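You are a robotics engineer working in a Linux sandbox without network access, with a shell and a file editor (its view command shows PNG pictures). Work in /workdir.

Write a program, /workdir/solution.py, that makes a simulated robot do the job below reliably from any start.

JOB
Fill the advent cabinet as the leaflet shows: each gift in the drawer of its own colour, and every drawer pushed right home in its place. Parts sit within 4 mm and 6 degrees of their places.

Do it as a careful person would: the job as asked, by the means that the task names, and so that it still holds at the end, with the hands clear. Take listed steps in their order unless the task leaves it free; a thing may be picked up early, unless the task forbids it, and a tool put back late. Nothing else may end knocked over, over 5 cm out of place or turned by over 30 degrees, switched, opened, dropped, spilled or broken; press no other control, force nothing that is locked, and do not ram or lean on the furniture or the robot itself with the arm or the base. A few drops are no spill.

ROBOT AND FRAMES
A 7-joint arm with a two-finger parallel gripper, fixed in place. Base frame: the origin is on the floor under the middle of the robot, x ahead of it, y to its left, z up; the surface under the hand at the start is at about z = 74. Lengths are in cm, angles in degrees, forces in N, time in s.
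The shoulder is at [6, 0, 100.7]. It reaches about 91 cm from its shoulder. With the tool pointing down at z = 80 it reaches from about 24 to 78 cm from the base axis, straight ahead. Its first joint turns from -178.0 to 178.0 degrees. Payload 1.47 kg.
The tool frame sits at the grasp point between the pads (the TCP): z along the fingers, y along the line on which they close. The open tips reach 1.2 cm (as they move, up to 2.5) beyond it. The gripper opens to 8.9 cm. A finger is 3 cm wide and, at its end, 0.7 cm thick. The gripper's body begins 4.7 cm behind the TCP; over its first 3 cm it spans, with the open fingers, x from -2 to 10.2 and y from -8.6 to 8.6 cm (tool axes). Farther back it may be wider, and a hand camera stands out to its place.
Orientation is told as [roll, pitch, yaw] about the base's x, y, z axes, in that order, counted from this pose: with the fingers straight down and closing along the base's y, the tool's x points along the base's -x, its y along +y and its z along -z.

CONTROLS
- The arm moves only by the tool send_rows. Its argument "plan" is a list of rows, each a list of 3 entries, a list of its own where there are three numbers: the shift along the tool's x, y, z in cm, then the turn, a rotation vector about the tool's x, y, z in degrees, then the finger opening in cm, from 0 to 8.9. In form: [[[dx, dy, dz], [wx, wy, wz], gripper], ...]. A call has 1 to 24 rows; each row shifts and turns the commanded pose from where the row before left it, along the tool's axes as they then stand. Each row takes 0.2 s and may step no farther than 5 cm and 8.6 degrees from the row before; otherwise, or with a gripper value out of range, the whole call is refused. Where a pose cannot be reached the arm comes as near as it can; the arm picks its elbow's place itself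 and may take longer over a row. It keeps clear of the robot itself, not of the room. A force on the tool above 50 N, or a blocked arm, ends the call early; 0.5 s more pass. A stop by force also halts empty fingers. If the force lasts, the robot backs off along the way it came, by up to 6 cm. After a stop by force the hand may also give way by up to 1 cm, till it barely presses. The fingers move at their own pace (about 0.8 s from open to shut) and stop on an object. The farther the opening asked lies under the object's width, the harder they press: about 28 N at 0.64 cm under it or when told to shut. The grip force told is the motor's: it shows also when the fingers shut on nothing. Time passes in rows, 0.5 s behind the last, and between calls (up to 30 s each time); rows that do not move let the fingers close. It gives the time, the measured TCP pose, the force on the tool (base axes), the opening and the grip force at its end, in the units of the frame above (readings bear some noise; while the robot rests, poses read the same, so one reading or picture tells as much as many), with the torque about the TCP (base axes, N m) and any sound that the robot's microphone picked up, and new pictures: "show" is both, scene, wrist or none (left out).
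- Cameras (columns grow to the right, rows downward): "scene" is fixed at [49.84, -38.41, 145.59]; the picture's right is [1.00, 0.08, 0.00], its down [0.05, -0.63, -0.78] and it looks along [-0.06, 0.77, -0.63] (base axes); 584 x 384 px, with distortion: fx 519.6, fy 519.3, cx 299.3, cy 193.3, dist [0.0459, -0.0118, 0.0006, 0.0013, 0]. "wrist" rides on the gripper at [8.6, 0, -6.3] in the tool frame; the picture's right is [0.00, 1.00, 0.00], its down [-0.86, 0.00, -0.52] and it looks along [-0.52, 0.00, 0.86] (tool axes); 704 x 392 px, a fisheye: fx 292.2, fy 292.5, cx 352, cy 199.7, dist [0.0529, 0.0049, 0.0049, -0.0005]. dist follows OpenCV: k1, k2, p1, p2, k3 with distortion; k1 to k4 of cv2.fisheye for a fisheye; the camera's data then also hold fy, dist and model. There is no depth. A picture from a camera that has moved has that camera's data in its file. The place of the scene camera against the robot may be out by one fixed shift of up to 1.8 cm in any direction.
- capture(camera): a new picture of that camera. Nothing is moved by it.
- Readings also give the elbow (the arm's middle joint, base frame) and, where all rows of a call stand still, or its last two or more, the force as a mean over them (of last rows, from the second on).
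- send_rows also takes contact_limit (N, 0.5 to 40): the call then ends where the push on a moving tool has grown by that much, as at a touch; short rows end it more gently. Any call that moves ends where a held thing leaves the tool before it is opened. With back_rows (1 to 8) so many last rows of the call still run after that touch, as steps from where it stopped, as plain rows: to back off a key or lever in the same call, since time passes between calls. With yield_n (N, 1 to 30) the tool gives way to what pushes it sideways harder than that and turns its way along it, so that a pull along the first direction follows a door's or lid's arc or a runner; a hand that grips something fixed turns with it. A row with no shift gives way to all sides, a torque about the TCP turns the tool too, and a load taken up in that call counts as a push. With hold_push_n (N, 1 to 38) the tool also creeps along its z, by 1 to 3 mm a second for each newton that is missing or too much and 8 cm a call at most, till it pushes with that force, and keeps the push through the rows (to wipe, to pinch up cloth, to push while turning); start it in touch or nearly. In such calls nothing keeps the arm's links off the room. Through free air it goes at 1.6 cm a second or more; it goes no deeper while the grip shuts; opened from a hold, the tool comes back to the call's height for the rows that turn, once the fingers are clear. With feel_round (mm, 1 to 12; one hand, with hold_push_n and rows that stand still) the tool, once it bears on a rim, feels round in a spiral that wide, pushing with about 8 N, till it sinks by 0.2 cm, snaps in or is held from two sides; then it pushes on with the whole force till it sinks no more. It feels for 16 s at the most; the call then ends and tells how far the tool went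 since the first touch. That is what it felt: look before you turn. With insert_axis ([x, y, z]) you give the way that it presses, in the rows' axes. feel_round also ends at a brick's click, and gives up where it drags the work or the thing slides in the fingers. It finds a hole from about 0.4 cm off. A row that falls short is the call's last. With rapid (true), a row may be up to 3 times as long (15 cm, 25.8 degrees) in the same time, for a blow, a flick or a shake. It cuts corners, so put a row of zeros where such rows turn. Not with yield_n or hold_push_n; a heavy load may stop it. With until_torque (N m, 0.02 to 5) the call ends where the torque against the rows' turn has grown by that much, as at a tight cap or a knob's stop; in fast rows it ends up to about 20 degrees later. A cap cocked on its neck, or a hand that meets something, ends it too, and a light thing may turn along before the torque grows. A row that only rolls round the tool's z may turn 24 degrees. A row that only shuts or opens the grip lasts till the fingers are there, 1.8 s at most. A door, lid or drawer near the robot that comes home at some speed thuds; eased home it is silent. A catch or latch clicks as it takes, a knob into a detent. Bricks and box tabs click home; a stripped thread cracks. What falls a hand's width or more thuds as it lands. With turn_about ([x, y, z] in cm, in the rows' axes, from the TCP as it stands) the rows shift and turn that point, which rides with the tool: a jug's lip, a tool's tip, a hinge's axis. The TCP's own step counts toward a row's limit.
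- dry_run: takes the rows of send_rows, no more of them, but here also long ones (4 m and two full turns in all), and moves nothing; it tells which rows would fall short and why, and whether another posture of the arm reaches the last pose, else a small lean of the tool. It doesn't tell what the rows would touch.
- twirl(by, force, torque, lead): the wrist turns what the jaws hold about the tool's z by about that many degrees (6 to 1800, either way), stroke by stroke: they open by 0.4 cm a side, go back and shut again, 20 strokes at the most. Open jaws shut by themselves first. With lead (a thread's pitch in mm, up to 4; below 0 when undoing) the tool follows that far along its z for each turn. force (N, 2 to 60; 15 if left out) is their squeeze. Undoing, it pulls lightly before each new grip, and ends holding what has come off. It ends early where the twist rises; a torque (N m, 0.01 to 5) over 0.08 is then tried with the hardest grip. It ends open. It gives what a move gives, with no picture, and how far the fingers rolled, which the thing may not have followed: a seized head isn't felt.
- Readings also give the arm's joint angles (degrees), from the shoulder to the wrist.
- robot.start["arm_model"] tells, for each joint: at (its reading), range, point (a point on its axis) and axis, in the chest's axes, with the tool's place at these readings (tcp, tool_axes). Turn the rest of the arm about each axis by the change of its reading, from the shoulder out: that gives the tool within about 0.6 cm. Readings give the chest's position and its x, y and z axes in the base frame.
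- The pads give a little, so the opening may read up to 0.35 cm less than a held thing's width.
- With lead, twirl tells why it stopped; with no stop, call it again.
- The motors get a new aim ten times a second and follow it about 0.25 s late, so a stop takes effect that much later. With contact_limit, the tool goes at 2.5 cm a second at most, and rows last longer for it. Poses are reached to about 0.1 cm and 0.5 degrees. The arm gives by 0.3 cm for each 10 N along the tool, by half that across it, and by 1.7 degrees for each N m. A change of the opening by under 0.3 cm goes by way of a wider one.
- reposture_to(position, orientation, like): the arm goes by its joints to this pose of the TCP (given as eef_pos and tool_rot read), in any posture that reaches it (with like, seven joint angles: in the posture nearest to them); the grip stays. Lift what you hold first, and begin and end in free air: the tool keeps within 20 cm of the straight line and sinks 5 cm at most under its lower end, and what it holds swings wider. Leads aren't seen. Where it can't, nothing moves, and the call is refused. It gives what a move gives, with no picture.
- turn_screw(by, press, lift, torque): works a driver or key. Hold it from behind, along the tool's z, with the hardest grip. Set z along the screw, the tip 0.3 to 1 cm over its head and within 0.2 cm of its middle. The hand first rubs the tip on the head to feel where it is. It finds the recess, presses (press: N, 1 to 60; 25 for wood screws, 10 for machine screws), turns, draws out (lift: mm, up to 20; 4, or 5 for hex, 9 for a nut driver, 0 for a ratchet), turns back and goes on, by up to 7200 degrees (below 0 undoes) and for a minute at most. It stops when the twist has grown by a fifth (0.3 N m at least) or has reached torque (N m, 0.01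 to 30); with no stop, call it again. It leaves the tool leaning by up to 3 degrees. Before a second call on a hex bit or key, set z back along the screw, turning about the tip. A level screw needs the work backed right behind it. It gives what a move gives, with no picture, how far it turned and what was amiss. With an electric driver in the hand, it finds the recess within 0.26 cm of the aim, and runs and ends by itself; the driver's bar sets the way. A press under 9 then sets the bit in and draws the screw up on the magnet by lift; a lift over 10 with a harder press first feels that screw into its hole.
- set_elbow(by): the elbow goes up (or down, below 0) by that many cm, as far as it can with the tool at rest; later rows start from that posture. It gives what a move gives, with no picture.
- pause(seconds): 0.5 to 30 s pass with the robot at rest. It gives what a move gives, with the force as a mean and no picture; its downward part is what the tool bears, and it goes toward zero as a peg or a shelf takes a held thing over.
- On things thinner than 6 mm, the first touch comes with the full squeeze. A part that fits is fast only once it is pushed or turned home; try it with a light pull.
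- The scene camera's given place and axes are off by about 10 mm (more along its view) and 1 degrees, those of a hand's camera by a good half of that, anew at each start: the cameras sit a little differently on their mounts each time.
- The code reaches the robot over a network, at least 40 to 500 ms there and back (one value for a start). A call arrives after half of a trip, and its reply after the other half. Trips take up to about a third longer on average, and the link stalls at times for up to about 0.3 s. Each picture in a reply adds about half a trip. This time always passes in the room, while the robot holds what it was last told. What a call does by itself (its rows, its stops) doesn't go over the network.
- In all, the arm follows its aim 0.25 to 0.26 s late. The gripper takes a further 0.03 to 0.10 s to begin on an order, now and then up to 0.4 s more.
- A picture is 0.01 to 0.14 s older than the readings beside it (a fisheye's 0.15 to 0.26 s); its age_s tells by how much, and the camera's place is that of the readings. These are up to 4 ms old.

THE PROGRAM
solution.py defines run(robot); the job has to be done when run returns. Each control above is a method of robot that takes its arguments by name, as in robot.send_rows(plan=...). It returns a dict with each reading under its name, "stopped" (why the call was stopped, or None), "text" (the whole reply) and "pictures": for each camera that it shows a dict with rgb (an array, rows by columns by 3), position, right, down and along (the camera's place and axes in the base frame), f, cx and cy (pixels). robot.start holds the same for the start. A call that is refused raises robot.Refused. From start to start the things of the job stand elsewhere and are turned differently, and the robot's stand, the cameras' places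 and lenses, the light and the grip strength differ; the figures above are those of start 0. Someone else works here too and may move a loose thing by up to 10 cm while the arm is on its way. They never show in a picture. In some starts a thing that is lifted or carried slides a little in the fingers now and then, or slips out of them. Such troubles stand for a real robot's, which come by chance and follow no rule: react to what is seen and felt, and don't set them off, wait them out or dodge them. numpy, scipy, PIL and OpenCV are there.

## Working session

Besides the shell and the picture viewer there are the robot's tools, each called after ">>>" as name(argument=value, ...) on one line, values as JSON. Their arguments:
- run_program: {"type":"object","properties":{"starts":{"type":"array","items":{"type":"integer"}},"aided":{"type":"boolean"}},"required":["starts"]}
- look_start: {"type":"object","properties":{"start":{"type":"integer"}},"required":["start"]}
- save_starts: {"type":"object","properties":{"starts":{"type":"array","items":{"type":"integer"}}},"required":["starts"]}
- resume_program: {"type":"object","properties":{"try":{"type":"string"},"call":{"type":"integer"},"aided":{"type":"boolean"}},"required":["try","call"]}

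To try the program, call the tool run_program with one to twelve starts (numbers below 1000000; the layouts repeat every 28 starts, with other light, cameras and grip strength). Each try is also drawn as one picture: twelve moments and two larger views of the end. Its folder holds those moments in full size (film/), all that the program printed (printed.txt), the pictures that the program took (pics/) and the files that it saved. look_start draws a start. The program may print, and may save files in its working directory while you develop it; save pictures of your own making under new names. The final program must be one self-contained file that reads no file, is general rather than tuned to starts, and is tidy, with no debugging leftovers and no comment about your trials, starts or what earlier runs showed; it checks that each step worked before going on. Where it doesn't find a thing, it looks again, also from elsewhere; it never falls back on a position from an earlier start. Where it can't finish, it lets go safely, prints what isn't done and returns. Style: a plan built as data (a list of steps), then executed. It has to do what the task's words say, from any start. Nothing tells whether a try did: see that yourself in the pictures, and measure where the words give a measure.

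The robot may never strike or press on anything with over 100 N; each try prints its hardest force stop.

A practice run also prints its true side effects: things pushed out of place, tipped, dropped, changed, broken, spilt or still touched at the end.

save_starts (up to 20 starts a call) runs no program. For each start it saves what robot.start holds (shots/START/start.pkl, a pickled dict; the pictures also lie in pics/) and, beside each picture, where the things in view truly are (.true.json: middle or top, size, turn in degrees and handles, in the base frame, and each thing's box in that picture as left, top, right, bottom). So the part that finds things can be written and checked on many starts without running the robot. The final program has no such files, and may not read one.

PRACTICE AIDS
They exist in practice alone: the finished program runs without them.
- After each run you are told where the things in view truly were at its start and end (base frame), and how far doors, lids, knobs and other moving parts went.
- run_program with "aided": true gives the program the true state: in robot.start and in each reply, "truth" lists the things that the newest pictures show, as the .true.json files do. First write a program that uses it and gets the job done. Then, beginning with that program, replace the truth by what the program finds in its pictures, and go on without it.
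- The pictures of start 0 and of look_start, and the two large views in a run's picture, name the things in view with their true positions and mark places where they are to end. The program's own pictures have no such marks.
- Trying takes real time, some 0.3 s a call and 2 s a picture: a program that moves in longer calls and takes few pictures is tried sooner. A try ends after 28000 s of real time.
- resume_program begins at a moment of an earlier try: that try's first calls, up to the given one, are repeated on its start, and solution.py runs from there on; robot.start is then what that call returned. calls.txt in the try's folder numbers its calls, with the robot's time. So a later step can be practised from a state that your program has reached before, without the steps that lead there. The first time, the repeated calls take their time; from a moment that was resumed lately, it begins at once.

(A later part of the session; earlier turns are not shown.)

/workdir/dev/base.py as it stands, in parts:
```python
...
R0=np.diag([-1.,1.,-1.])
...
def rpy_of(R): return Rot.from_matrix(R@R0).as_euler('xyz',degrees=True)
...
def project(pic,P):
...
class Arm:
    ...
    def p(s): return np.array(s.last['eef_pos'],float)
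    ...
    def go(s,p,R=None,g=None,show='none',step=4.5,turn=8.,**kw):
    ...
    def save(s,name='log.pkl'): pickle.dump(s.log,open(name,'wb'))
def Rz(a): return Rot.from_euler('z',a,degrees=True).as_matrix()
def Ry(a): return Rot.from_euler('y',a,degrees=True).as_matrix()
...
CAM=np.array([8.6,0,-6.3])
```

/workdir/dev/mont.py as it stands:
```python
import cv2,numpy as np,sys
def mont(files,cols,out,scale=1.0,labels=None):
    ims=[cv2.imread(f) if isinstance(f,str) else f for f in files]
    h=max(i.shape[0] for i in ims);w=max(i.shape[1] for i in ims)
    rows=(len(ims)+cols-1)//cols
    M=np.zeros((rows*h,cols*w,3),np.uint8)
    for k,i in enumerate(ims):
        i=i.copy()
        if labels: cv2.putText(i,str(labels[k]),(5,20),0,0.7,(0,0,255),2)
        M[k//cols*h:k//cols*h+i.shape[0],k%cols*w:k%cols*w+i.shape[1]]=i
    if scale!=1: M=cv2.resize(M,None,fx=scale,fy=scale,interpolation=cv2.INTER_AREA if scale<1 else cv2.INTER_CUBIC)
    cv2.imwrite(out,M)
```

View /workdir/dev/t.png

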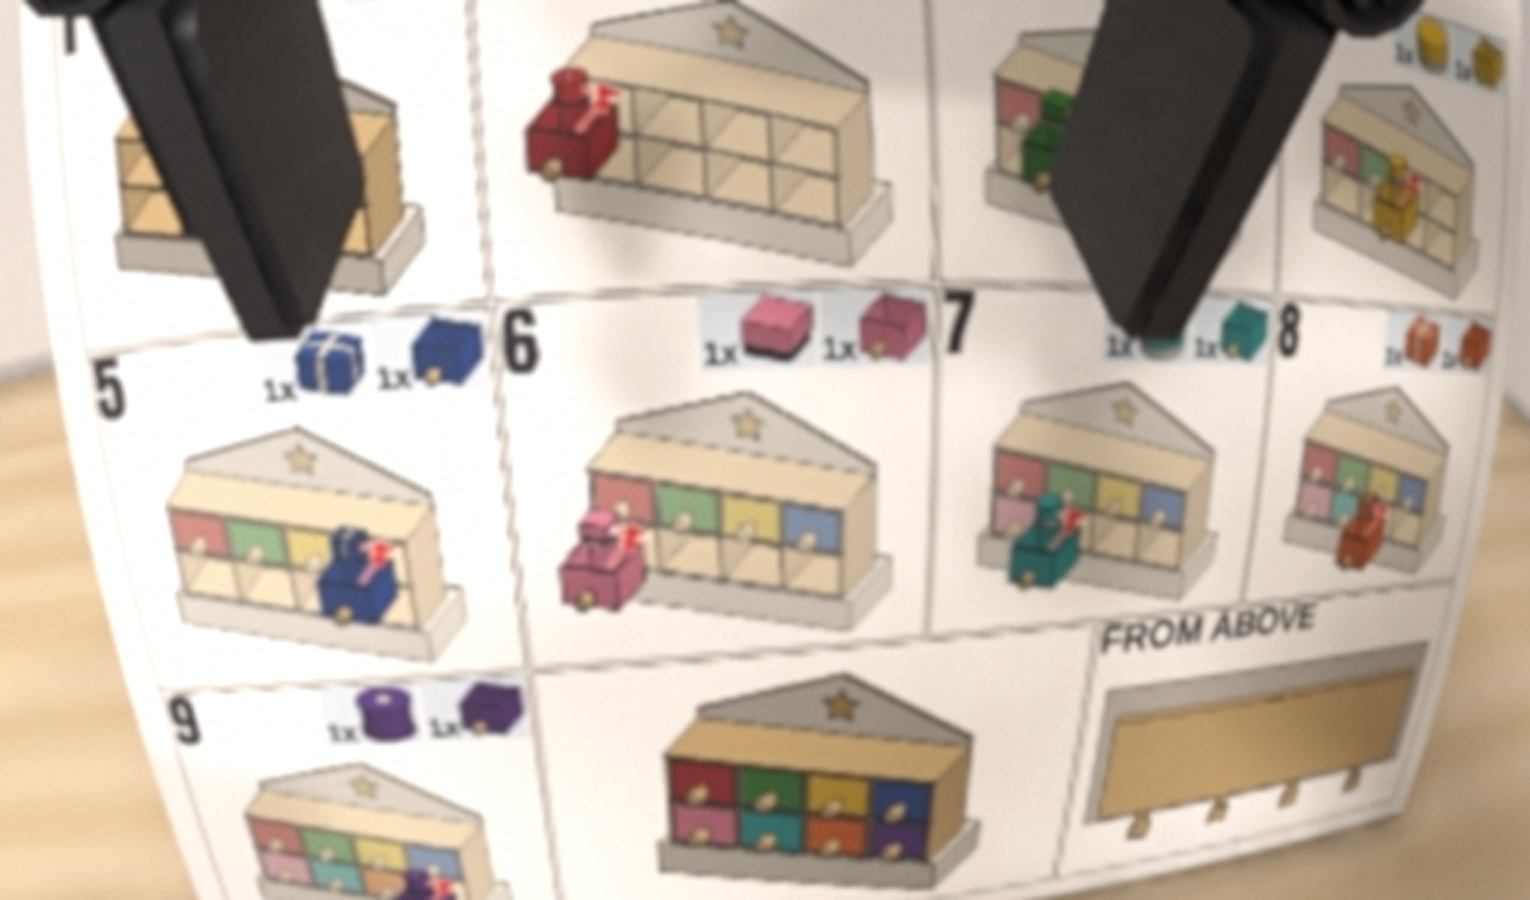

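```bash
cd /workdir/dev; cat > kin.py <<'E'
from base import *
def truth(i):
    th={}
    for c in('scene','wrist'):
        for t in json.load(open(f'/workdir/shots/{i}/pics/000_{c}.true.json'))['things']: th[t['name']]=t
    return th
def start(i): return pickle.load(open(f'/workdir/shots/{i}/start.pkl','rb'))
def rodr(a,t):
    K=np.array([[0,-a[2],a[1]],[a[2],0,-a[0]],[-a[1],a[0],0]]);return np.eye(3)+np.sin(t)*K+(1-np.cos(t))*K@K
class Kin:
    def __init__(s,st):
        m=st['arm_model'];s.q0=np.array(m['at']);s.rng=np.array(m['range']);c=np.array(st['chest position'])
        s.pt=np.array(m['point'])+c;s.ax=np.array(m['axis']);s.ax/=np.linalg.norm(s.ax,axis=1)[:,None]
        s.p=np.array(m['tcp'])+c;s.R=np.array(m['tool_axes']).T
    def fk(s,q):
        R=np.eye(3);t=np.zeros(3);A=[];P=[]
        for i in range(7):
            A.append(R@s.ax[i]);P.append(R@s.pt[i]+t)
            r=rodr(s.ax[i],np.radians(q[i]-s.q0[i]));t=t+R@(s.pt[i]-r@s.pt[i]);R=R@r
        return R@s.p+t,R@s.R,np.array(A),np.array(P)
    def ik(s,p,R,q,it=60,w=np.ones(7)):
        q=np.array(q,float)
        for k in range(it):
            pp,RR,A,P=s.fk(q)
            e=np.r_[(p-pp)/30,Rot.from_matrix(R@RR.T).as_rotvec()]
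            if np.abs(e).max()<1e-4:break
            J=np.r_[np.cross(A,pp-P).T/30,A.T]*w
            d=w*(J.T@np.linalg.solve(J@J.T+1e-3*np.eye(6),e))
            d*=min(1,0.4/np.abs(d).max())
            q=np.clip(q+np.degrees(d),s.rng[:,0],s.rng[:,1])
        return q,np.abs(e).max()*30
E
python3 - <<'E'
from kin import *
k=Kin(start(0))
for i in (1,2,3,4): 
    s=start(i);print(s['joint angles'],k.fk(s['joint angles'])[0]-s['eef_pos'], s['arm_model']['range'][0])
print(np.round(k.fk(np.zeros(7))[3],2),k.fk(np.zeros(7))[0])
for z in (76,80,90,100,110):
  out=[]
  for lean in (0,5,10,20,30,45):
    q=[0,30,0,90,0,60,0];best=0
    for r in np.arange(50,100,0.5):
        q,e=k.ik(np.array([6+r,0,z]),Ry(-lean)@Rz(180)@R0,q)
        if e>0.05:break
        best=r
    out.append(best)
  print(z,out,np.round(q))
import collections
D=collections.defaultdict(list)
for i in range(28):
    for n,t in truth(i).items():
        c=t['centre'];D[n].append((np.hypot(c[0]-6,c[1]),np.degrees(np.arctan2(c[1],c[0]-6)),t['tilt']))
for n,v in D.items():
    v=np.array(v);print(n,len(v),'r',v[:,0].min().round(),np.sort(v[:,0])[-3:].round(),'b',v[:,1].min().round(),v[:,1].max().round(),'tilt',sorted(v[v[:,2]>0,2].astype(int).tolist()))
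E
```

```text
[71.6, -40.0, -39.2, 118.8, -24.0, 93.9, -142.1] [ 0.01085465 -0.0491063   0.02560352] [-175.0, 175.0]
[42.2, -10.7, -7.2, 105.6, -1.3, 85.1, -144.8] [-0.01764121  0.00738008 -0.00046466] [-175.0, 175.0]
[91.0, -16.6, 1.8, 123.4, 0.5, 73.3, -87.5] [-0.04162645 -0.03679413 -0.03111536] [-175.0, 175.0]
[80.4, -20.3, -44.2, 111.0, -14.1, 84.0, -140.5] [-0.02972151  0.06410121  0.0047684 ] [-175.0, 175.0]
[[ 6.0000e+00  0.0000e+00  1.0073e+02]
 [ 6.0000e+00  0.0000e+00  1.0073e+02]
 [ 6.0000e+00 -0.0000e+00  1.3003e+02]
 [ 1.1250e+01  0.0000e+00  1.3003e+02]
 [ 3.5000e+00 -1.0000e-02  1.6427e+02]
 [ 3.5000e+00 -1.0000e-02  1.6427e+02]
 [-4.1000e+00 -0.0000e+00  1.7397e+02]] [-4.10440270e+00 -2.72562311e-03  1.88953718e+02]
76 [np.float64(72.5), np.float64(74.5), np.float64(76.5), np.float64(80.0), np.float64(83.0), np.float64(86.5)] [ 0. 86. -0. 33.  0. 16. -0.]
80 [np.float64(72.0), np.float64(74.5), np.float64(76.5), np.float64(80.5), np.float64(83.5), np.float64(87.0)] [ 0. 85. -0. 28.  0. 22. -0.]
90 [np.float64(71.0), np.float64(73.0), np.float64(75.5), np.float64(79.5), np.float64(83.5), np.float64(87.5)] [ 0. 77. -0. 27.  0. 31. -0.]
100 [np.float64(68.0), np.float64(70.0), np.float64(72.5), np.float64(77.0), np.float64(81.5), np.float64(86.5)] [ 0. 72. -0. 20.  0. 43. -0.]
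110 [np.float64(63.0), np.float64(65.5), np.float64(68.0), np.float64(73.0), np.float64(78.0), np.float64(84.0)] [ 0. 58. -0. 27.  0. 49. -0.]
advent cabinet 28 r 57.0 [71. 71. 72.] b 15.0 72.0 tilt [1, 1, 1, 1, 2, 3, 3, 3, 3, 3, 3, 4]
red drawer 28 r 49.0 [69. 69. 70.] b 34.0 89.0 tilt []
red ribbon reel 28 r 29.0 [66. 69. 72.] b -18.0 91.0 tilt [27, 34, 90]
green drawer 28 r 28.0 [52. 55. 58.] b -9.0 62.0 tilt [11, 14, 14, 16]
green ink cube 28 r 28.0 [76. 76. 85.] b -3.0 103.0 tilt [26, 28, 33, 90, 90]
yellow drawer 28 r 47.0 [68. 68. 74.] b -13.0 46.0 tilt [14]
yellow glitter pot 27 r 28.0 [72. 72. 74.] b 30.0 93.0 tilt [29, 30, 30]
blue drawer 28 r 30.0 [73. 74. 80.] b 42.0 103.0 tilt [8, 9, 11, 12, 12, 16]
blue tiny parcel 28 r 28.0 [63. 68. 69.] b 10.0 91.0 tilt []
pink drawer 28 r 32.0 [61. 62. 66.] b -17.0 45.0 tilt [13, 13, 14, 17]
teal drawer 28 r 43.0 [78. 79. 82.] b 39.0 99.0 tilt [3, 10, 12, 13, 14, 14, 14, 16, 17]
teal glitter pot 28 r 31.0 [69. 72. 74.] b 5.0 94.0 tilt [29, 91, 91, 91]
orange drawer 28 r 35.0 [56. 59. 62.] b 24.0 102.0 tilt [12, 13, 13, 14, 14]
orange tiny parcel 27 r 29.0 [68. 69. 71.] b 2.0 98.0 tilt [20, 23, 27, 90]
purple drawer 28 r 44.0 [65. 66. 67.] b -0.0 57.0 tilt []
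purple ribbon reel 3 r 35.0 [35. 41. 72.] b 76.0 84.0 tilt []
pink ink cube 26 r 28.0 [71. 74. 76.] b -4.0 77.0 tilt [26]
black project board 1 r 58.0 [58.] b 61.0 61.0 tilt []
```

```bash
cd /workdir; cat >> dev/base.py <<'E'
def hand(h,pitch=0): return Rz(h)@Ry(-pitch)@Rz(180)@R0
AL=np.array([-0.5169,0,0.8561])
def view(a,target,dist,h,pitch,**kw):
    R=hand(h,pitch);p=np.array(target)-R@(CAM+AL*dist)
    a.go(p,R,**kw)
    if 'out of reach, approached as far as the arm can' in a.last: print('short',a.last['out of reach, approached as far as the arm can'])
    a.last=a.r.send_rows(plan=[[[0,0,0],[0,0,0],a.g]],show='wrist');a.log.append(a.last)
    print(np.round(p,1),'err',np.round(a.p-p,2),np.round(Rot.from_matrix(a.R@R.T).as_rotvec(degrees=True),1),a.last['joint angles'],a.last['t'])
E
cat dev/base.py > solution.py; cat >> solution.py <<'E'
def run(robot):
    a=Arm(robot)
    a.go([40,24,108],hand(120,0));a.go([40,24,108],hand(40,20))
    view(a,[48,22,75],36,25,31)
    view(a,[36,42,75],36,55,31)
    view(a,[16,56,75],36,80,31)
    C=np.array([40.6,50.5,82.])
    view(a,C,30,135,45)
    view(a,C,30,135,70)
    view(a,C,26,90,70)
    view(a,C,26,45,70)
    view(a,C+[0,0,-1],22,45,95)
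    view(a,C,26,0,70)
    view(a,C,32,-45,65)
    view(a,C,30,-45,31)
    view(a,C,30,45,20)
    G=np.array([38.7,25.9,76.7])
    view(a,G,30,37,31)
    view(a,G,17,37,31)
    view(a,G,17,37,70)
    view(a,G,17,127,65)
    view(a,G,17,127,5)
    view(a,G,17,37,-10)
    view(a,[33,40,76],20,45,31)
    view(a,[33,40,76],20,45,65)
    a.go(a.p,g=4.8);a.go(a.p,g=4.8,show='wrist')
    a.go(a.p,g=2.2);a.go(a.p,g=2.2,show='wrist')
    a.go(a.p,g=0);a.go(a.p,g=0,show='both');print(a.last['text'])
    a.save()
E
```

```text
(no output)
```

>>> run_program(starts=[2], aided=true)

```text
start 2: the program ran to its end; ended at 80 s after 48 calls; force stops 0; side effects: none; picture: runs/005_start2/film.png
truly, at the start (base frame, cm): advent cabinet middle [40.6, 50.5, 83.5], turned -45.0 degrees; red drawer middle [24.5, 59.1, 76.7], turned -45.0 degrees; red ribbon reel middle [21.1, 41.4, 75.8], turned 29.0 degrees; green drawer middle [38.7, 25.9, 76.7], turned 127.0 degrees; green ink cube middle [51.3, 52.2, 74.9], turned -145.0 degrees; yellow drawer middle [61.1, 25.7, 76.5], turned 91.0 degrees; yellow glitter pot middle [30.3, 44.5, 75.9], turned 72.0 degrees; blue drawer middle [7.5, 55.9, 76.7], turned 80.0 degrees; blue tiny parcel middle [35.1, 32.5, 75.8], turned -160.0 degrees; pink drawer middle [44.1, 17.9, 76.7], turned 179.0 degrees; pink ink cube middle [15.0, 39.1, 75.3], turned 46.0 degrees; teal drawer middle [18.3, 65.3, 76.7], turned -45.0 degrees; teal glitter pot middle [15.5, 71.1, 75.0], turned 5.0 degrees; orange drawer middle [18.2, 49.1, 76.7], turned 56.0 degrees; orange tiny parcel middle [39.7, 34.6, 75.8], turned 50.0 degrees; purple drawer middle [54.1, 35.7, 76.7], turned 134.0 degrees
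truly, at the end (base frame, cm): advent cabinet middle [40.6, 50.5, 83.5], turned -45.0 degrees; red drawer middle [24.5, 59.1, 76.7], turned -45.0 degrees; red ribbon reel middle [21.1, 41.4, 75.8], turned 29.0 degrees; green drawer middle [38.7, 25.9, 76.7], turned 127.0 degrees; green ink cube middle [51.3, 52.2, 74.9], turned -145.0 degrees; yellow drawer middle [61.1, 25.7, 76.5], turned 91.0 degrees; yellow glitter pot middle [30.3, 44.5, 75.9], turned 72.0 degrees; blue drawer middle [7.5, 55.9, 76.7], turned 80.0 degrees; blue tiny parcel middle [35.1, 32.5, 75.8], turned -160.0 degrees; pink drawer middle [44.1, 17.9, 76.7], turned 179.0 degrees; pink ink cube middle [15.0, 39.1, 75.3], turned 46.0 degrees; teal drawer middle [18.3, 65.3, 76.7], turned -45.0 degrees; teal glitter pot middle [15.5, 71.1, 75.0], turned 5.0 degrees; orange drawer middle [18.2, 49.1, 76.7], turned 56.0 degrees; orange tiny parcel middle [39.7, 34.6, 75.8], turned 50.0 degrees; purple drawer middle [54.1, 35.7, 76.7], turned 134.0 degrees
 body; short by 2.3 cm and 6.0 degrees)
[31.6 41.5 82.7] err [ 1.06 -1.03  9.18] [-18.5  16.5   6.7] [-16.7, -35.0, 81.6, 150.8, 175.8, 32.4, -140.2] 32.8
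short row 1 (row 1: the arm would meet the robot's body; short by 1.7 cm and 7.0 degrees)
[27.3 50.5 92. ] err [  5.4  -10.02  -0.16] [ 0.2 -0.2 51.8] [-16.7, -35.0, 81.6, 150.8, 175.8, 32.4, -140.2] 35.0
short row 1 (row 1: the arm would meet the robot's body; short by 1.7 cm and 7.0 degrees)
[29.5 61.6 98.1] err [  3.21 -21.18  -6.26] [ 0.4 -5.9 96.7] [-16.7, -35.0, 81.6, 150.8, 175.8, 32.4, -140.2] 37.3
short row 1 (row 1: the arm would meet the robot's body; short by 1.4 cm and 8.0 degrees)
[ 37.7  53.4 102.2] err [ -5.07 -12.9  -10.32] [  2.7 -44.   92.6] [-16.7, -35.0, 81.6, 150.8, 175.8, 32.4, -140.2] 39.5
short row 4 (row 4: the arm can't take that pose from this posture; short by 2.3 cm and 7.0 degrees)
[ 40.5  50.4 102.6] err [-4.44 -5.62 -5.99] [ 21.  -18.7   3.6] [-60.8, -7.1, 126.9, 121.5, 133.0, -11.8, -117.1] 42.7
[35.5 23.5 96.9] err [ 0.36 -0.23  0.13] [ 0.1 -0.2 -0.1] [-65.2, 33.6, 129.6, 138.3, 123.1, -47.7, -119.7] 45.8
[35.4 23.4 83.9] err [-0.27  0.16 -0.26] [-0.1  0.4  0.2] [-77.4, 10.9, 134.6, 161.4, 78.1, -17.3, -63.5] 48.7
short row 1 (row 1: the arm would meet the robot's body; short by 0.8 cm and 6.0 degrees)
[32.6 21.3 79.7] err [2.47 2.24 3.75] [-22.4  29.8   0.3] [-76.3, 12.4, 131.9, 166.8, 59.6, -20.9, -46.6] 51.0
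short row 2 (row 2: the arm would meet the robot's body; short by 0.7 cm and 8.0 degrees)
[43.2 20.  80.4] err [-7.49  3.23  2.81] [-32.5   4.8 -80.2] [-106.0, 9.3, 134.7, 172.6, -14.3, -19.8, -1.5] 54.5
[39.  25.5 84.9] err [0.08 0.05 0.08] [-0.1 -0.1  0.3] [-51.7, 32.3, 89.5, 135.3, -36.6, 50.6, -64.4] 58.8
[40.  26.9 84.8] err [-0.06  0.07 -0.08] [ 0.1  0.1 -0.1] [-19.7, 19.4, 60.8, 123.8, -18.9, 58.3, 16.0] 63.2
[30.1 37.1 86.2] err [-0.01 -0.06 -0.02] [-0.3  0.2  0. ] [-6.6, -12.5, 73.6, 155.8, 32.5, -0.6, -8.0] 66.5
[26.6 33.6 82.1] err [ 0.12  0.21 -0.07] [ 0.  -0.1  0.1] [69.3, -2.0, -1.4, 166.2, -152.9, 50.8, 172.1] 71.8
t: 80.0
eef_pos: [26.7, 33.79, 82.08]
tool_rot: [0.1, 65.1, -134.8]
wrist_force: [0.5, -0.2, 0.2]
mean force: [-0.1, 0.03, -0.29]
ft_torque: [-0.01, 0.0, -0.02]
opening: 0.0
grasp_force: 22.2
joint angles: [69.3, -2.0, -1.4, 166.2, -152.9, 50.8, 172.0]
elbow: [7.37, 4.03, 130.22]
joints allow a turn about the tool's z of: [0.0, -340.0]
chest position: [-0.02, -0.01, 100.69]
chest axes: [[1.0, 0.0, 0.0], [0.0, 1.0, 0.0], [0.0, 0.0, 1.0]]
```

```bash
cd /workdir; head -14 runs/005_start2/printed.txt; cd dev; python3 -c "
from base import *
from mont import *
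L=pickle.load(open('../runs/005_start2/log.pkl','rb'))
print(len(L))
ix=[0,1,2,3,4,5,6,13,16,17,19,22]
mont([L[i]['pictures']['wrist']['rgb'][:,:,::-1].copy() for i in ix],3,'t.png',0.95,ix)
"
```

```text
[ 44.3  20.3 101.2] err [-0.2   0.09  0.01] [-0.   0.2  0.1] [18.1, -29.1, 10.5, 148.7, 6.7, 29.3, -1.3] 7.8
[ 33.7  38.7 101.2] err [ 0.24 -0.21  0.13] [-0.  -0.1 -0.3] [36.3, -20.4, 17.3, 141.2, 13.3, 27.9, -10.6] 11.1
[ 15.3  52.  101.2] err [-0.09  0.24  0.2 ] [-0.1  0.1 -0.1] [47.4, -10.2, 32.0, 130.9, 11.4, 27.2, -8.1] 14.3
[ 46.8  44.3 100.6] err [ 0.21 -0.16 -0.24] [ 0.2 -0.   0.3] [30.2, 31.7, 1.1, 76.1, 42.9, 86.8, -112.3] 19.5
[51.8 39.3 95.1] err [-0.22  0.14 -0.05] [ 0.1 -0.3 -0.2] [17.0, 49.2, 3.8, 67.5, 57.7, 100.8, -123.9] 23.9
[40.6 37.2 92. ] err [ 0.05 -0.05  0.  ] [-0.3  0.1  0.2] [21.1, 4.9, 7.1, 139.3, 100.2, 56.9, -142.1] 27.1
short row 6 (row 6: the arm would meet the robot's body; short by 1.6 cm and 7.0 degrees)
[31.2 41.1 92. ] err [ 1.49 -0.59 -0.15] [ 0.2 -0.1  6.8] [-16.7, -35.0, 81.6, 150.8, 175.8, 32.4, -140.2] 30.5
short row 1 (row 1: the arm would meet the robot's body; short by 2.3 cm and 6.0 degrees)
[31.6 41.5 82.7] err [ 1.06 -1.03  9.18] [-18.5  16.5   6.7] [-16.7, -35.0, 81.6, 150.8, 175.8, 32.4, -140.2] 32.8
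short row 1 (row 1: the arm would meet the robot's body; short by 1.7 cm and 7.0 degrees)
[27.3 50.5 92. ] err [  5.4  -10.02  -0.16] [ 0.2 -0.2 51.8] [-16.7, -35.0, 81.6, 150.8, 175.8, 32.4, -140.2] 35.0
short row 1 (row 1: the arm would meet the robot's body; short by 1.7 cm and 7.0 degrees)
[29.5 61.6 98.1] err [  3.21 -21.18  -6.26] [ 0.4 -5.9 96.7] [-16.7, -35.0, 81.6, 150.8, 175.8, 32.4, -140.2] 37.3
23
```

View /workdir/dev/t.png

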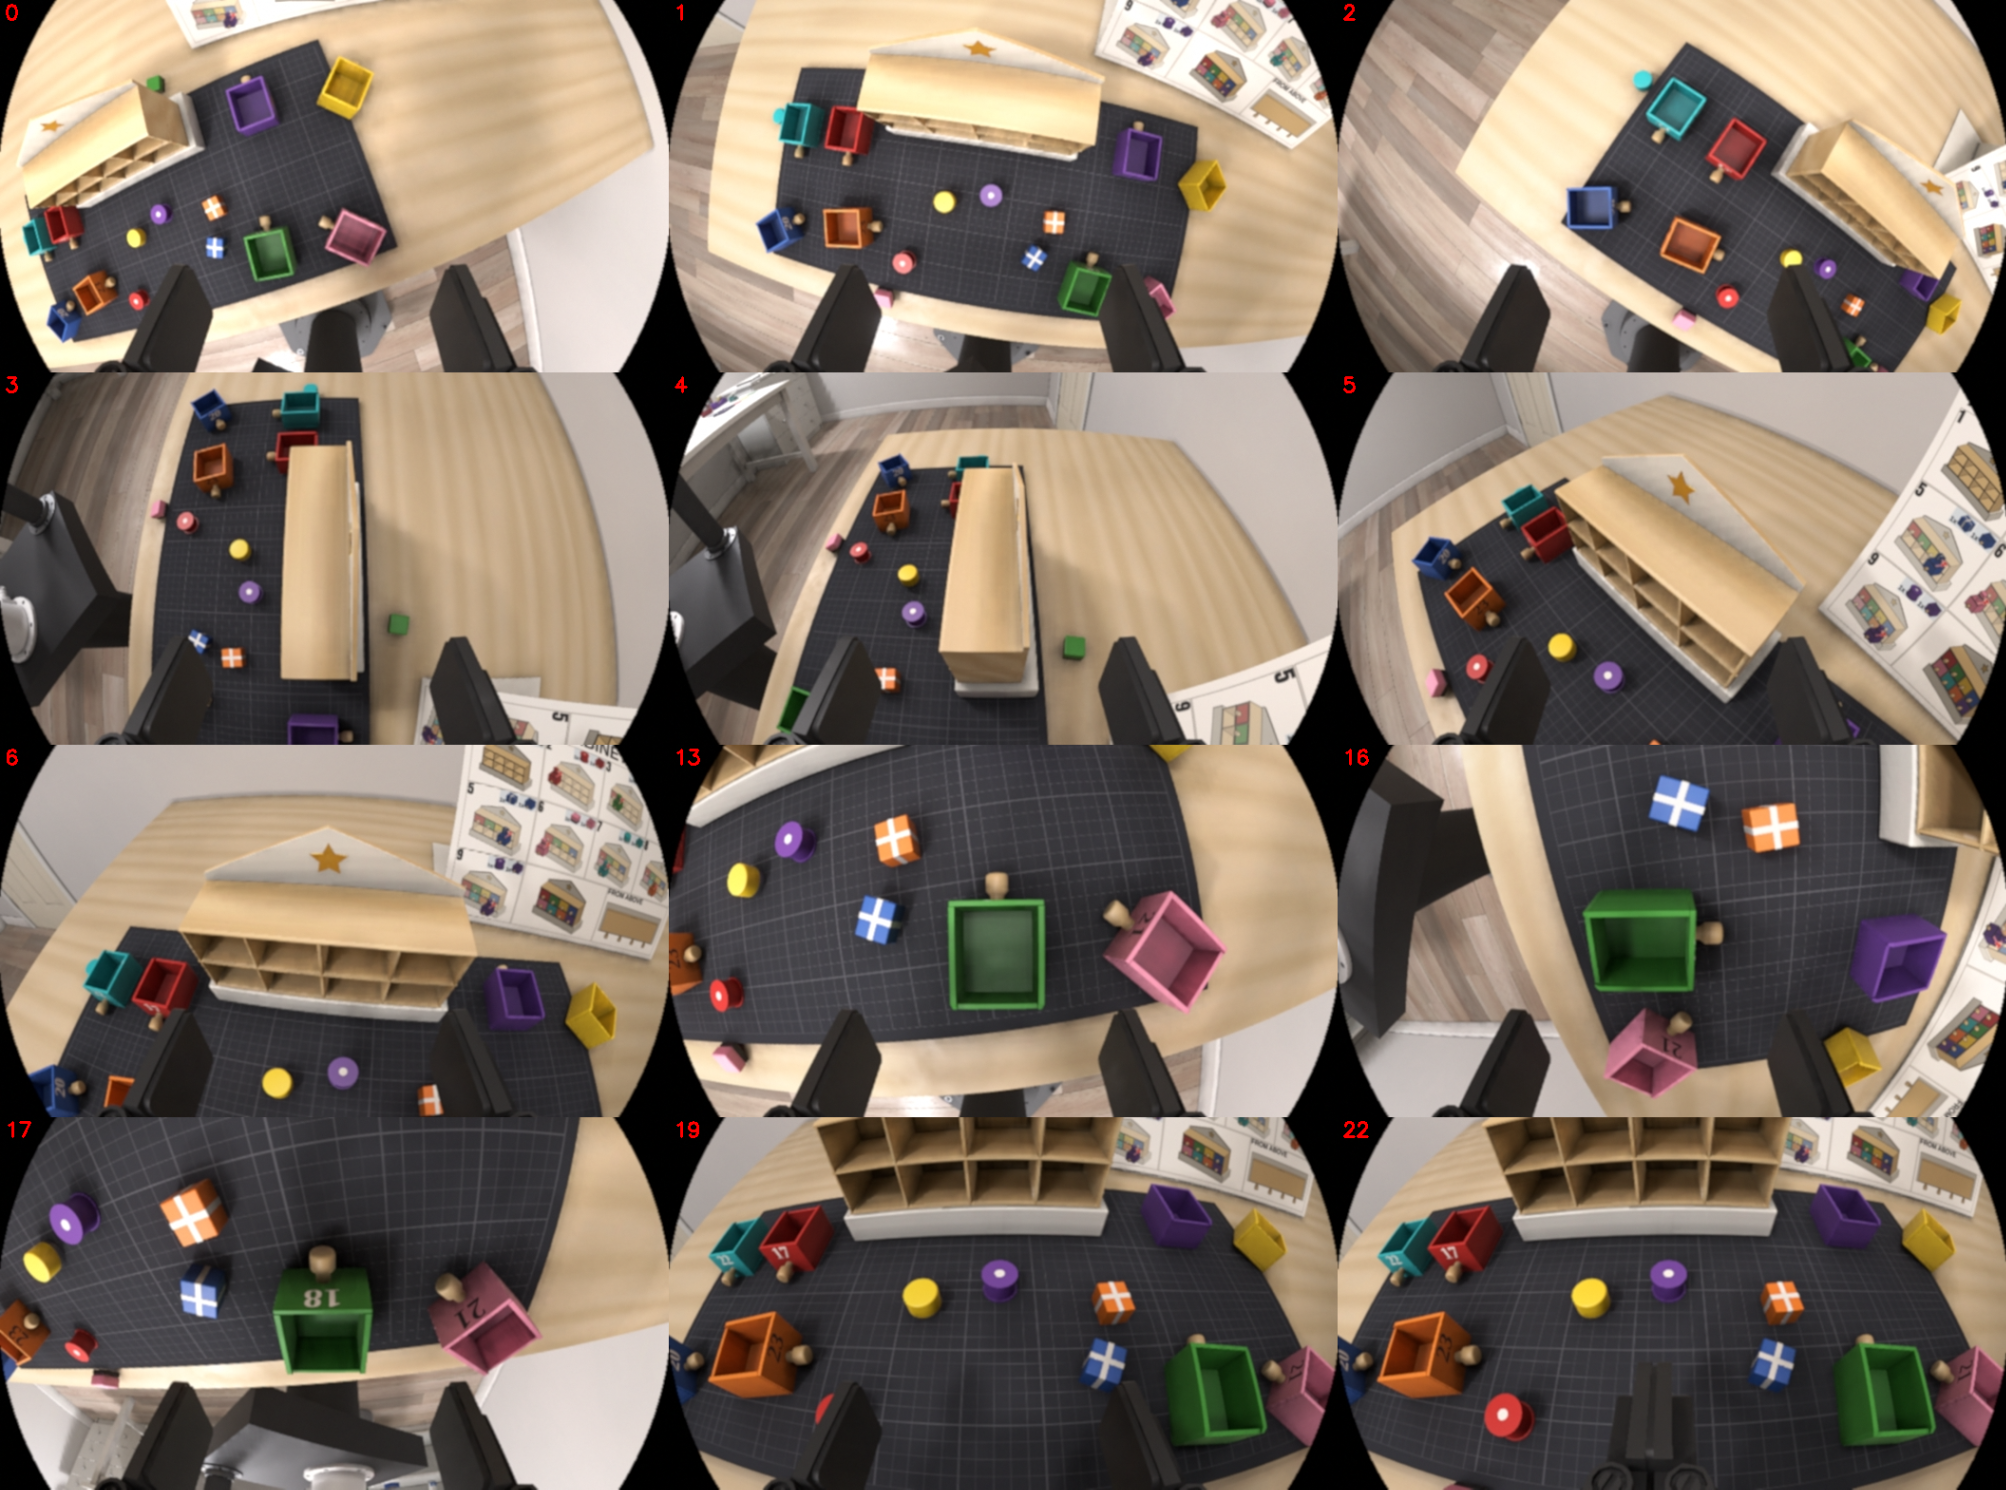

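```bash
cd /workdir; (cat dev/base.py; sed -n '/^def rodr/,$p' dev/kin.py) > solution.py; cat >> solution.py <<'E'
def nominal(k,p,R):
    b=np.degrees(np.arctan2(p[1],p[0]-6));h=np.degrees(np.arctan2(R[1,0],R[0,0]))
    q=[b,20,0,100,0,60,(b-h+180)%360-180]
    return k.ik(np.array(p,float),R,q,w=np.array([1,1,.2,1,1,1,1]))
def run(robot):
    a=Arm(robot);k=Kin(robot.start)
    def rep(p,R):
        q,e=nominal(k,p,R)
        try: a.last=robot.reposture_to(position=list(map(float,p)),orientation=rpy_of(R).tolist(),like=q.tolist())
        except robot.Refused as x: print('refused',x)
        print('rep',np.round(q),round(e,2),a.last['joint angles'],a.last['t'],np.round(a.p-p,2),np.round(Rot.from_matrix(a.R@R.T).as_rotvec(degrees=True),1))
    def pic():
        a.last=robot.send_rows(plan=[[[0,0,0],[0,0,0],a.g]],show='wrist');a.log.append(a.last)
    def vw(target,dist,h,pitch):
        R=hand(h,pitch);p=np.array(target)-R@(CAM+AL*dist);rep(p,R);pic()
    c=[t for t in robot.start['truth'] if 'cabinet' in t['name']][0];C=np.array(c['centre']);yaw=c['yaw']
    Rc=Rz(yaw)
    rep([40,24,110],hand(30,0))
    top=C+Rc@[0,2.0,8.55]
    R=hand(yaw+180,0)
    rep(top+[0,0,8],R);pic()
    a.go(top+[0,0,-1.3],R,g=5,contact_limit=10,show='wrist');print(a.last['text'])
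    a.go(a.p,g=0);a.go(a.p,g=0,show='wrist');print(a.last['opening'],a.last['wrist_force'],a.last['ft_torque'])
    p0=a.p
    a.go(a.p+[0,0,4],step=1);r=robot.pause(seconds=1);print(r['text'])
    a.go(a.p,show='both');print([t for t in a.last['truth'] if 'cabinet' in t['name']])
    a.go(a.p+[5,5,0],Rz(-90)@R,turn=5,show='both');print([t for t in a.last['truth'] if 'cabinet' in t['name']])
    a.go(a.p,Rz(-180)@R,turn=5,show='both');print([t for t in a.last['truth'] if 'cabinet' in t['name']])
    a.go(a.p+[0,0,-5.5],contact_limit=5);print(a.last['text'])
    a.go(a.p,g=4);a.go(a.p+[0,0,10],show='wrist')
    c=[t for t in a.last['truth'] if 'cabinet' in t['name']][0];print(c);C=np.array(c['centre'])
    a.g=8.9
    vw(C,25,45,60);vw(C,25,0,50);vw(C,25,90,50);vw(C,25,45,0)
    a.save()
E
```

```text
(no output)
```

>>> run_program(starts=[2], aided=true)

```text
start 2: the program ran to its end; ended at 54 s after 22 calls; force stops 0; side effects: none; picture: runs/006_start2/film.png
truly, at the start (base frame, cm): advent cabinet middle [40.6, 50.5, 83.5], turned -45.0 degrees; red drawer middle [24.5, 59.1, 76.7], turned -45.0 degrees; red ribbon reel middle [21.1, 41.4, 75.8], turned 29.0 degrees; green drawer middle [38.7, 25.9, 76.7], turned 127.0 degrees; green ink cube middle [51.3, 52.2, 74.9], turned -145.0 degrees; yellow drawer middle [61.1, 25.7, 76.5], turned 91.0 degrees; yellow glitter pot middle [30.3, 44.5, 75.9], turned 72.0 degrees; blue drawer middle [7.5, 55.9, 76.7], turned 80.0 degrees; blue tiny parcel middle [35.1, 32.5, 75.8], turned -160.0 degrees; pink drawer middle [44.1, 17.9, 76.7], turned 179.0 degrees; pink ink cube middle [15.0, 39.1, 75.3], turned 46.0 degrees; teal drawer middle [18.3, 65.3, 76.7], turned -45.0 degrees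; teal glitter pot middle [15.5, 71.1, 75.0], turned 5.0 degrees; orange drawer middle [18.2, 49.1, 76.7], turned 56.0 degrees; orange tiny parcel middle [39.7, 34.6, 75.8], turned 50.0 degrees; purple drawer middle [54.1, 35.7, 76.7], turned 134.0 degrees
truly, at the end (base frame, cm): advent cabinet middle [47.7, 58.4, 83.6], turned 135.0 degrees; red drawer middle [24.5, 59.1, 76.7], turned -45.0 degrees; red ribbon reel middle [21.1, 41.4, 75.8], turned 29.0 degrees; green drawer middle [38.7, 25.9, 76.7], turned 127.0 degrees; green ink cube middle [51.4, 52.1, 74.9], turned -145.0 degrees; yellow drawer middle [61.1, 25.7, 76.5], turned 91.0 degrees; yellow glitter pot middle [30.3, 44.5, 75.9], turned 72.0 degrees; blue drawer middle [7.5, 55.9, 76.7], turned 80.0 degrees; blue tiny parcel middle [35.1, 32.5, 75.8], turned -160.0 degrees; pink drawer middle [44.1, 17.9, 76.7], turned 180.0 degrees; pink ink cube middle [15.0, 39.1, 75.3], turned 46.0 degrees; teal drawer middle [18.3, 65.3, 76.7], turned -45.0 degrees; teal glitter pot middle [15.5, 71.1, 75.0], turned 5.0 degrees; orange drawer middle [18.2, 49.1, 76.7], turned 56.0 degrees; orange tiny parcel middle [39.7, 34.6, 75.8], turned 51.0 degrees; purple drawer middle [54.1, 35.7, 76.7], turned 134.0 degrees
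1]
elbow: [18.47, 16.95, 121.86]
joints allow a turn about the tool's z of: [280.0, -110.0]
chest position: [-0.02, -0.01, 100.69]
chest axes: [[1.0, 0.0, 0.0], [0.0, 1.0, 0.0], [0.0, 0.0, 1.0]]
0.41 [1.7, 1.4, -1.0] [0.0, -0.03, -0.15]
t: 19.0
eef_pos: [42.14, 51.87, 94.77]
tool_rot: [0.4, 0.2, -44.7]
wrist_force: [-0.3, 0.9, -6.4]
mean force: [-0.2, -0.07, -5.96]
ft_torque: [0.08, -0.1, 0.0]
opening: 0.41
grasp_force: 26.2
joint angles: [52.7, 33.3, 3.5, 74.4, -1.8, 72.0, -79.1]
elbow: [18.08, 16.64, 122.39]
chest position: [-0.01, 0.0, 100.69]
chest axes: [[1.0, 0.0, -0.0001], [0.0, 1.0, -0.0001], [0.0001, 0.0001, 1.0]]
[{'name': 'advent cabinet', 'centre': [40.7, 50.4, 87.5], 'size': [23.4, 7.9, 17.1], 'yaw': -45.0, 'tilt': 1, 'foot_top_z': [78.9, 96.2]}]
[{'name': 'advent cabinet', 'centre': [45.2, 57.9, 87.4], 'size': [23.4, 7.9, 17.1], 'yaw': -130.0, 'tilt': 1, 'foot_top_z': [78.7, 96.1]}]
[{'name': 'advent cabinet', 'centre': [48.1, 57.9, 87.3], 'size': [23.4, 7.9, 17.1], 'yaw': 135.0, 'tilt': 1, 'foot_top_z': [78.7, 96.0]}]
STOP stopped in row 2: the force on the tool changed by as much as was asked; the commanded pose now lies on the row's line, as far along as the tool got
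t: 33.0
eef_pos: [46.68, 56.53, 91.38]
tool_rot: [0.2, 0.1, 135.0]
wrist_force: [-0.4, 0.4, -5.8]
ft_torque: [-0.13, -0.04, -0.02]
opening: 0.41
grasp_force: 26.1
joint angles: [59.7, 56.3, -14.0, 41.6, 11.7, 83.3, 95.3]
elbow: [20.91, 22.88, 112.81]
joints allow a turn about the tool's z of: [80.0, -280.0]
chest position: [-0.01, 0.0, 100.69]
chest axes: [[1.0, 0.0, -0.0001], [0.0, 1.0, -0.0001], [0.0001, 0.0001, 1.0]]
stopped in row 2: the force on the tool changed by as much as was asked; the commanded pose now lies on the row's line, as far along as the tool got
{'name': 'advent cabinet', 'centre': [47.7, 58.4, 83.6], 'size': [23.4, 7.9, 17.1], 'yaw': 135.0, 'tilt': 6, 'foot_top_z': [73.9, 93.3]}
rep [  58.   11.   -3.  118. -138.   12.  144.] 0.0 [55.6, 11.2, -0.8, 118.6, -136.5, 12.7, 142.5] 40.0 [-0.02 -0.02 -0.  ] [-0.1  0.1 -0.3]
rep [ 74.  31.  -1.  88. -57.  60. 103.] 0.0 [74.1, 30.4, -0.8, 88.2, -57.7, 59.8, 103.6] 44.4 [ 0.   -0.04 -0.11] [-0.1 -0.2  0.1]
rep [ 42.  18.   1. 107.  68.  37. -98.] 0.0 [38.3, 18.1, 5.0, 107.6, 67.2, 36.1, -97.9] 50.6 [ 0.02  0.01 -0.04] [ 0.1  0.2 -0.2]
refused it found no way there; nothing moved
rep [ 54.  69.   0.   8.  -0. 101.   9.] 5.23 [38.3, 18.1, 4.9, 107.6, 67.1, 36.1, -97.9] 51.6 [ -3.03 -11.85  -2.12] [ 47.4 -19.5  41.8]
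```

```bash
cd /workdir; cat $(ls -d runs/*|tail -1)/printed.txt | grep -v -e chest -e elbow
```

```text
rep [ 35. -12.  -0. 108.  -0.  84.   5.] 0.0 [32.9, -11.7, 2.1, 107.5, 0.4, 84.3, 5.0] 3.9 [-0.02  0.02  0.  ] [-0.1  0.  -0.1]
rep [ 55.  34.   0.  65.  -0.  81. -80.] 0.0 [54.0, 33.7, 2.1, 64.7, -1.3, 81.7, -79.0] 6.5 [-0.05  0.04  0.03] [-0.2  0.1 -0.1]
t: 12.3
eef_pos: [42.06, 51.91, 90.65]
tool_rot: [0.2, 0.2, -44.7]
wrist_force: [0.4, -0.1, -0.5]
ft_torque: [0.01, 0.0, 0.01]
opening: 5.04
grasp_force: 0.0
joint angles: [53.0, 34.8, 3.0, 78.7, -1.7, 66.3, -79.1]
joints allow a turn about the tool's z of: [280.0, -110.0]
0.41 [1.7, 1.4, -1.0] [0.0, -0.03, -0.15]
t: 19.0
eef_pos: [42.14, 51.87, 94.77]
tool_rot: [0.4, 0.2, -44.7]
wrist_force: [-0.3, 0.9, -6.4]
mean force: [-0.2, -0.07, -5.96]
ft_torque: [0.08, -0.1, 0.0]
opening: 0.41
grasp_force: 26.2
joint angles: [52.7, 33.3, 3.5, 74.4, -1.8, 72.0, -79.1]
[{'name': 'advent cabinet', 'centre': [40.7, 50.4, 87.5], 'size': [23.4, 7.9, 17.1], 'yaw': -45.0, 'tilt': 1, 'foot_top_z': [78.9, 96.2]}]
[{'name': 'advent cabinet', 'centre': [45.2, 57.9, 87.4], 'size': [23.4, 7.9, 17.1], 'yaw': -130.0, 'tilt': 1, 'foot_top_z': [78.7, 96.1]}]
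[{'name': 'advent cabinet', 'centre': [48.1, 57.9, 87.3], 'size': [23.4, 7.9, 17.1], 'yaw': 135.0, 'tilt': 1, 'foot_top_z': [78.7, 96.0]}]
STOP stopped in row 2: the force on the tool changed by as much as was asked; the commanded pose now lies on the row's line, as far along as the tool got
t: 33.0
eef_pos: [46.68, 56.53, 91.38]
tool_rot: [0.2, 0.1, 135.0]
wrist_force: [-0.4, 0.4, -5.8]
ft_torque: [-0.13, -0.04, -0.02]
opening: 0.41
grasp_force: 26.1
joint angles: [59.7, 56.3, -14.0, 41.6, 11.7, 83.3, 95.3]
joints allow a turn about the tool's z of: [80.0, -280.0]
stopped in row 2: the force on the tool changed by as much as was asked; the commanded pose now lies on the row's line, as far along as the tool got
{'name': 'advent cabinet', 'centre': [47.7, 58.4, 83.6], 'size': [23.4, 7.9, 17.1], 'yaw': 135.0, 'tilt': 6, 'foot_top_z': [73.9, 93.3]}
rep [  58.   11.   -3.  118. -138.   12.  144.] 0.0 [55.6, 11.2, -0.8, 118.6, -136.5, 12.7, 142.5] 40.0 [-0.02 -0.02 -0.  ] [-0.1  0.1 -0.3]
rep [ 74.  31.  -1.  88. -57.  60. 103.] 0.0 [74.1, 30.4, -0.8, 88.2, -57.7, 59.8, 103.6] 44.4 [ 0.   -0.04 -0.11] [-0.1 -0.2  0.1]
rep [ 42.  18.   1. 107.  68.  37. -98.] 0.0 [38.3, 18.1, 5.0, 107.6, 67.2, 36.1, -97.9] 50.6 [ 0.02  0.01 -0.04] [ 0.1  0.2 -0.2]
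refused it found no way there; nothing moved
rep [ 54.  69.   0.   8.  -0. 101.   9.] 5.23 [38.3, 18.1, 4.9, 107.6, 67.1, 36.1, -97.9] 51.6 [ -3.03 -11.85  -2.12] [ 47.4 -19.5  41.8]
```

```bash
cd /workdir/dev; cat > geo.py <<'E'
from kin import *
from mont import *
from scipy.optimize import least_squares
from scipy.ndimage import map_coordinates
def corr(pic,d):
    p=dict(pic);R=np.array([pic['right'],pic['down'],pic['along']]).T
    p['position']=np.array(pic['position'])+R@d[:3];R=R@Rot.from_rotvec(np.radians(d[3:6])).as_matrix()
    p['right'],p['down'],p['along']=R.T;return p
def boxedges(lo,hi):
    E=[]
    for a in range(3):
        b,c=(a+1)%3,(a+2)%3
        for i in (0,1):
            for j in (0,1):
                p=np.array(lo,float);p[b]=(lo,hi)[i][b];p[c]=(lo,hi)[j][c];q=p.copy();q[a]=hi[a];E.append((p,q))
    return E
def hit(o,P,lo,hi,m=0.03):
    d=P-o;d=np.where(np.abs(d)<1e-9,1e-9,d);a=(np.array(lo)+m-o)/d;b=(np.array(hi)-m-o)/d
    t0=np.minimum(a,b).max(1);t1=np.maximum(a,b).min(1);return (t0<t1)&(t0<1)&(t1>0)
def samp(E,n=8):
    t=(np.arange(n)+1)/(n+1)
    P=np.concatenate([p+np.outer(t,np.array(q)-p) for p,q in [(np.array(a,float),b) for a,b in E]]);D=np.concatenate([np.tile((np.array(q)-p)/np.linalg.norm(np.array(q)-p),(n,1)) for p,q in [(np.array(a,float),b) for a,b in E]]);return P,D
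def search(pic,P,D,rng):
    im=pic['f32'];u=project(pic,P);t=project(pic,P+D*0.05)-u;t/=np.linalg.norm(t,axis=1)[:,None]+1e-9;n=t[:,::-1]*[1,-1]
    s=np.arange(-rng-1,rng+1.01,0.5)
    pr=0
    for k in(-1.5,0,1.5):
        X=(u[:,None]+n[:,None]*s[None,:,None]+t[:,None]*k).astype(np.float32)
        pr=pr+cv2.remap(im,X[...,0],X[...,1],cv2.INTER_CUBIC)/3
    g=np.linalg.norm(pr[:,2:]-pr[:,:-2],axis=2);s=s[1:-1]
    pk=(g[:,1:-1]>=g[:,2:])&(g[:,1:-1]>=g[:,:-2]);w=pk*np.minimum(g[:,1:-1],15)*np.exp(-.5*(s[1:-1]/(rng*.6))**2)
    i=w.argmax(1)+1;r=np.arange(len(i));a,b,c=g[r,i-1],g[r,i],g[r,i+1]
    off=s[i]+0.25*(a-c)/(a-2*b+c-1e-9)
    ok=(w.max(1)>2.5)&(u[:,0]>30)&(u[:,0]<670)&(u[:,1]>3)&(u[:,1]<388)&~((u[:,1]>275)&(np.abs(np.abs(u[:,0]-352)-175)<70))
    return u+n*off[:,None],n,ok
def draw(pic,P,box,sc=4,col=(0,0,255),im=None):
    x0,y0,x1,y1=box
    if im is None: im=cv2.resize(pic['rgb'][y0:y1,x0:x1,::-1].copy(),None,fx=sc,fy=sc,interpolation=cv2.INTER_CUBIC)
    for u in project(pic,P): cv2.circle(im,(int((u[0]-x0+.5)*sc),int((u[1]-y0+.5)*sc)),1,col,-1)
    return im
L=pickle.load(open('../runs/005_start2/log.pkl','rb'));V=[l['pictures']['wrist'] for l in L]
for v in V:v['f32']=v['rgb'].astype(np.float32)
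T={t['name']:t for l in L for t in l['truth']}
E
cat > fit1.py <<'E'
from geo import *
names=[n for n in T if 'drawer' in n and T[n]['tilt']==0]
def dm(g):
    w,l,h=g[:3];lo=[-w/2,3.7-l,0];hi=[w/2,3.7,h];return lo,hi
def pose(x,i): q=x[9+3*i:12+3*i];return Rz(q[2]),np.array([q[0],q[1],74.9])
x=np.r_[np.zeros(6),4.8,5.5,3.6,np.array([[*T[n]['centre'][:2],T[n]['yaw']] for n in names]).ravel()]
x0=x.copy()
vs=[0,1,2,3,4,5,6,11,12,13,14,16,17,18,19]
def sil(P,D,o,lo,hi):
    c=(np.array(lo)+hi)/2;out=np.cross(D,P-o);out/=np.linalg.norm(out,axis=1)[:,None];out*=np.sign(((P-c)*out).sum(1))[:,None]
    Q=P+out*0.02;return ~hit(o,o+(Q-o)*2,lo,hi,0)
for it,rng in enumerate([10,8,6,4,3,3,2,2]):
    A=[]
    for vi in vs:
        v=corr(V[vi],x)
        for i,n in enumerate(names):
            R,t=pose(x,i);lo,hi=dm(x[6:9]);P,D=samp(boxedges(lo,hi));o=R.T@(v['position']-t)
            if np.linalg.norm(o)>42 or (t-v['position'])@v['along']<0.5*np.linalg.norm(o):continue
            u,nn,ok=search(v,P@R.T+t,D@R.T,rng);ok&=sil(P,D,o,lo,hi);A.append((vi,i,ok,u[ok],nn[ok]))
    def res(x):
        P,_=samp(boxedges(*dm(x[6:9])));vv={vi:corr(V[vi],x) for vi in vs};r=[]
        for vi,i,ok,u,nn in A:
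            R,t=pose(x,i);r.append(((project(vv[vi],P[ok]@R.T+t)-u)*nn).sum(1))
        return np.concatenate(r+[(x-x0)[6:]*(30 if it<3 else 0.5)])
    s=least_squares(res,x,loss='cauchy',f_scale=max(.4,rng/5),max_nfev=8);x=s.x
    print(rng,len(s.fun),np.median(np.abs(s.fun)).round(2),x[:9].round(3))
print((x-x0)[9:].reshape(-1,3).round(2));np.save('cal2.npy',x)
ims=[]
for vi in (13,16,17):
    v=corr(V[vi],x);i=names.index('green drawer');R,t=pose(x,i);P,_=samp(boxedges(*dm(x[6:9])),14);c=project(v,t+[0,0,2])[0].astype(int)
    ims.append(draw(v,P@R.T+t,(c[0]-80,c[1]-85,c[0]+80,c[1]+75)))
mont(ims,3,'t.png')
E
python3 fit1.py
```

```text
10 1966 1.64 [ 0.614 -0.119  0.417 -0.008 -0.557  0.066  4.634  5.481  3.698]
8 1945 1.12 [ 0.631 -0.142  0.692  0.027 -0.268  0.202  4.659  5.431  3.613]
6 1919 0.94 [ 0.591 -0.163  0.81   0.034 -0.09   0.28   4.663  5.39   3.572]
4 1855 0.76 [ 0.54  -0.178  0.892  0.007  0.055  0.282  4.638  5.351  3.562]
3 1840 0.66 [ 0.507 -0.177  0.969  0.035  0.167  0.347  4.61   5.351  3.529]
3 1870 0.62 [ 0.506 -0.197  1.007  0.027  0.196  0.404  4.606  5.347  3.507]
2 1744 0.54 [ 0.533 -0.201  1.027  0.053  0.158  0.456  4.603  5.344  3.483]
2 1736 0.48 [ 0.577 -0.228  1.053  0.044  0.104  0.524  4.606  5.343  3.453]
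[[-0.06 -0.08 -1.38]
 [ 0.26 -0.02  0.4 ]
 [ 1.2  -0.19 -0.36]
 [-0.07  0.22 -0.07]
 [ 0.21  0.13  0.13]
 [ 0.45 -0.32 -1.23]
 [ 0.09  0.03  0.31]]
```

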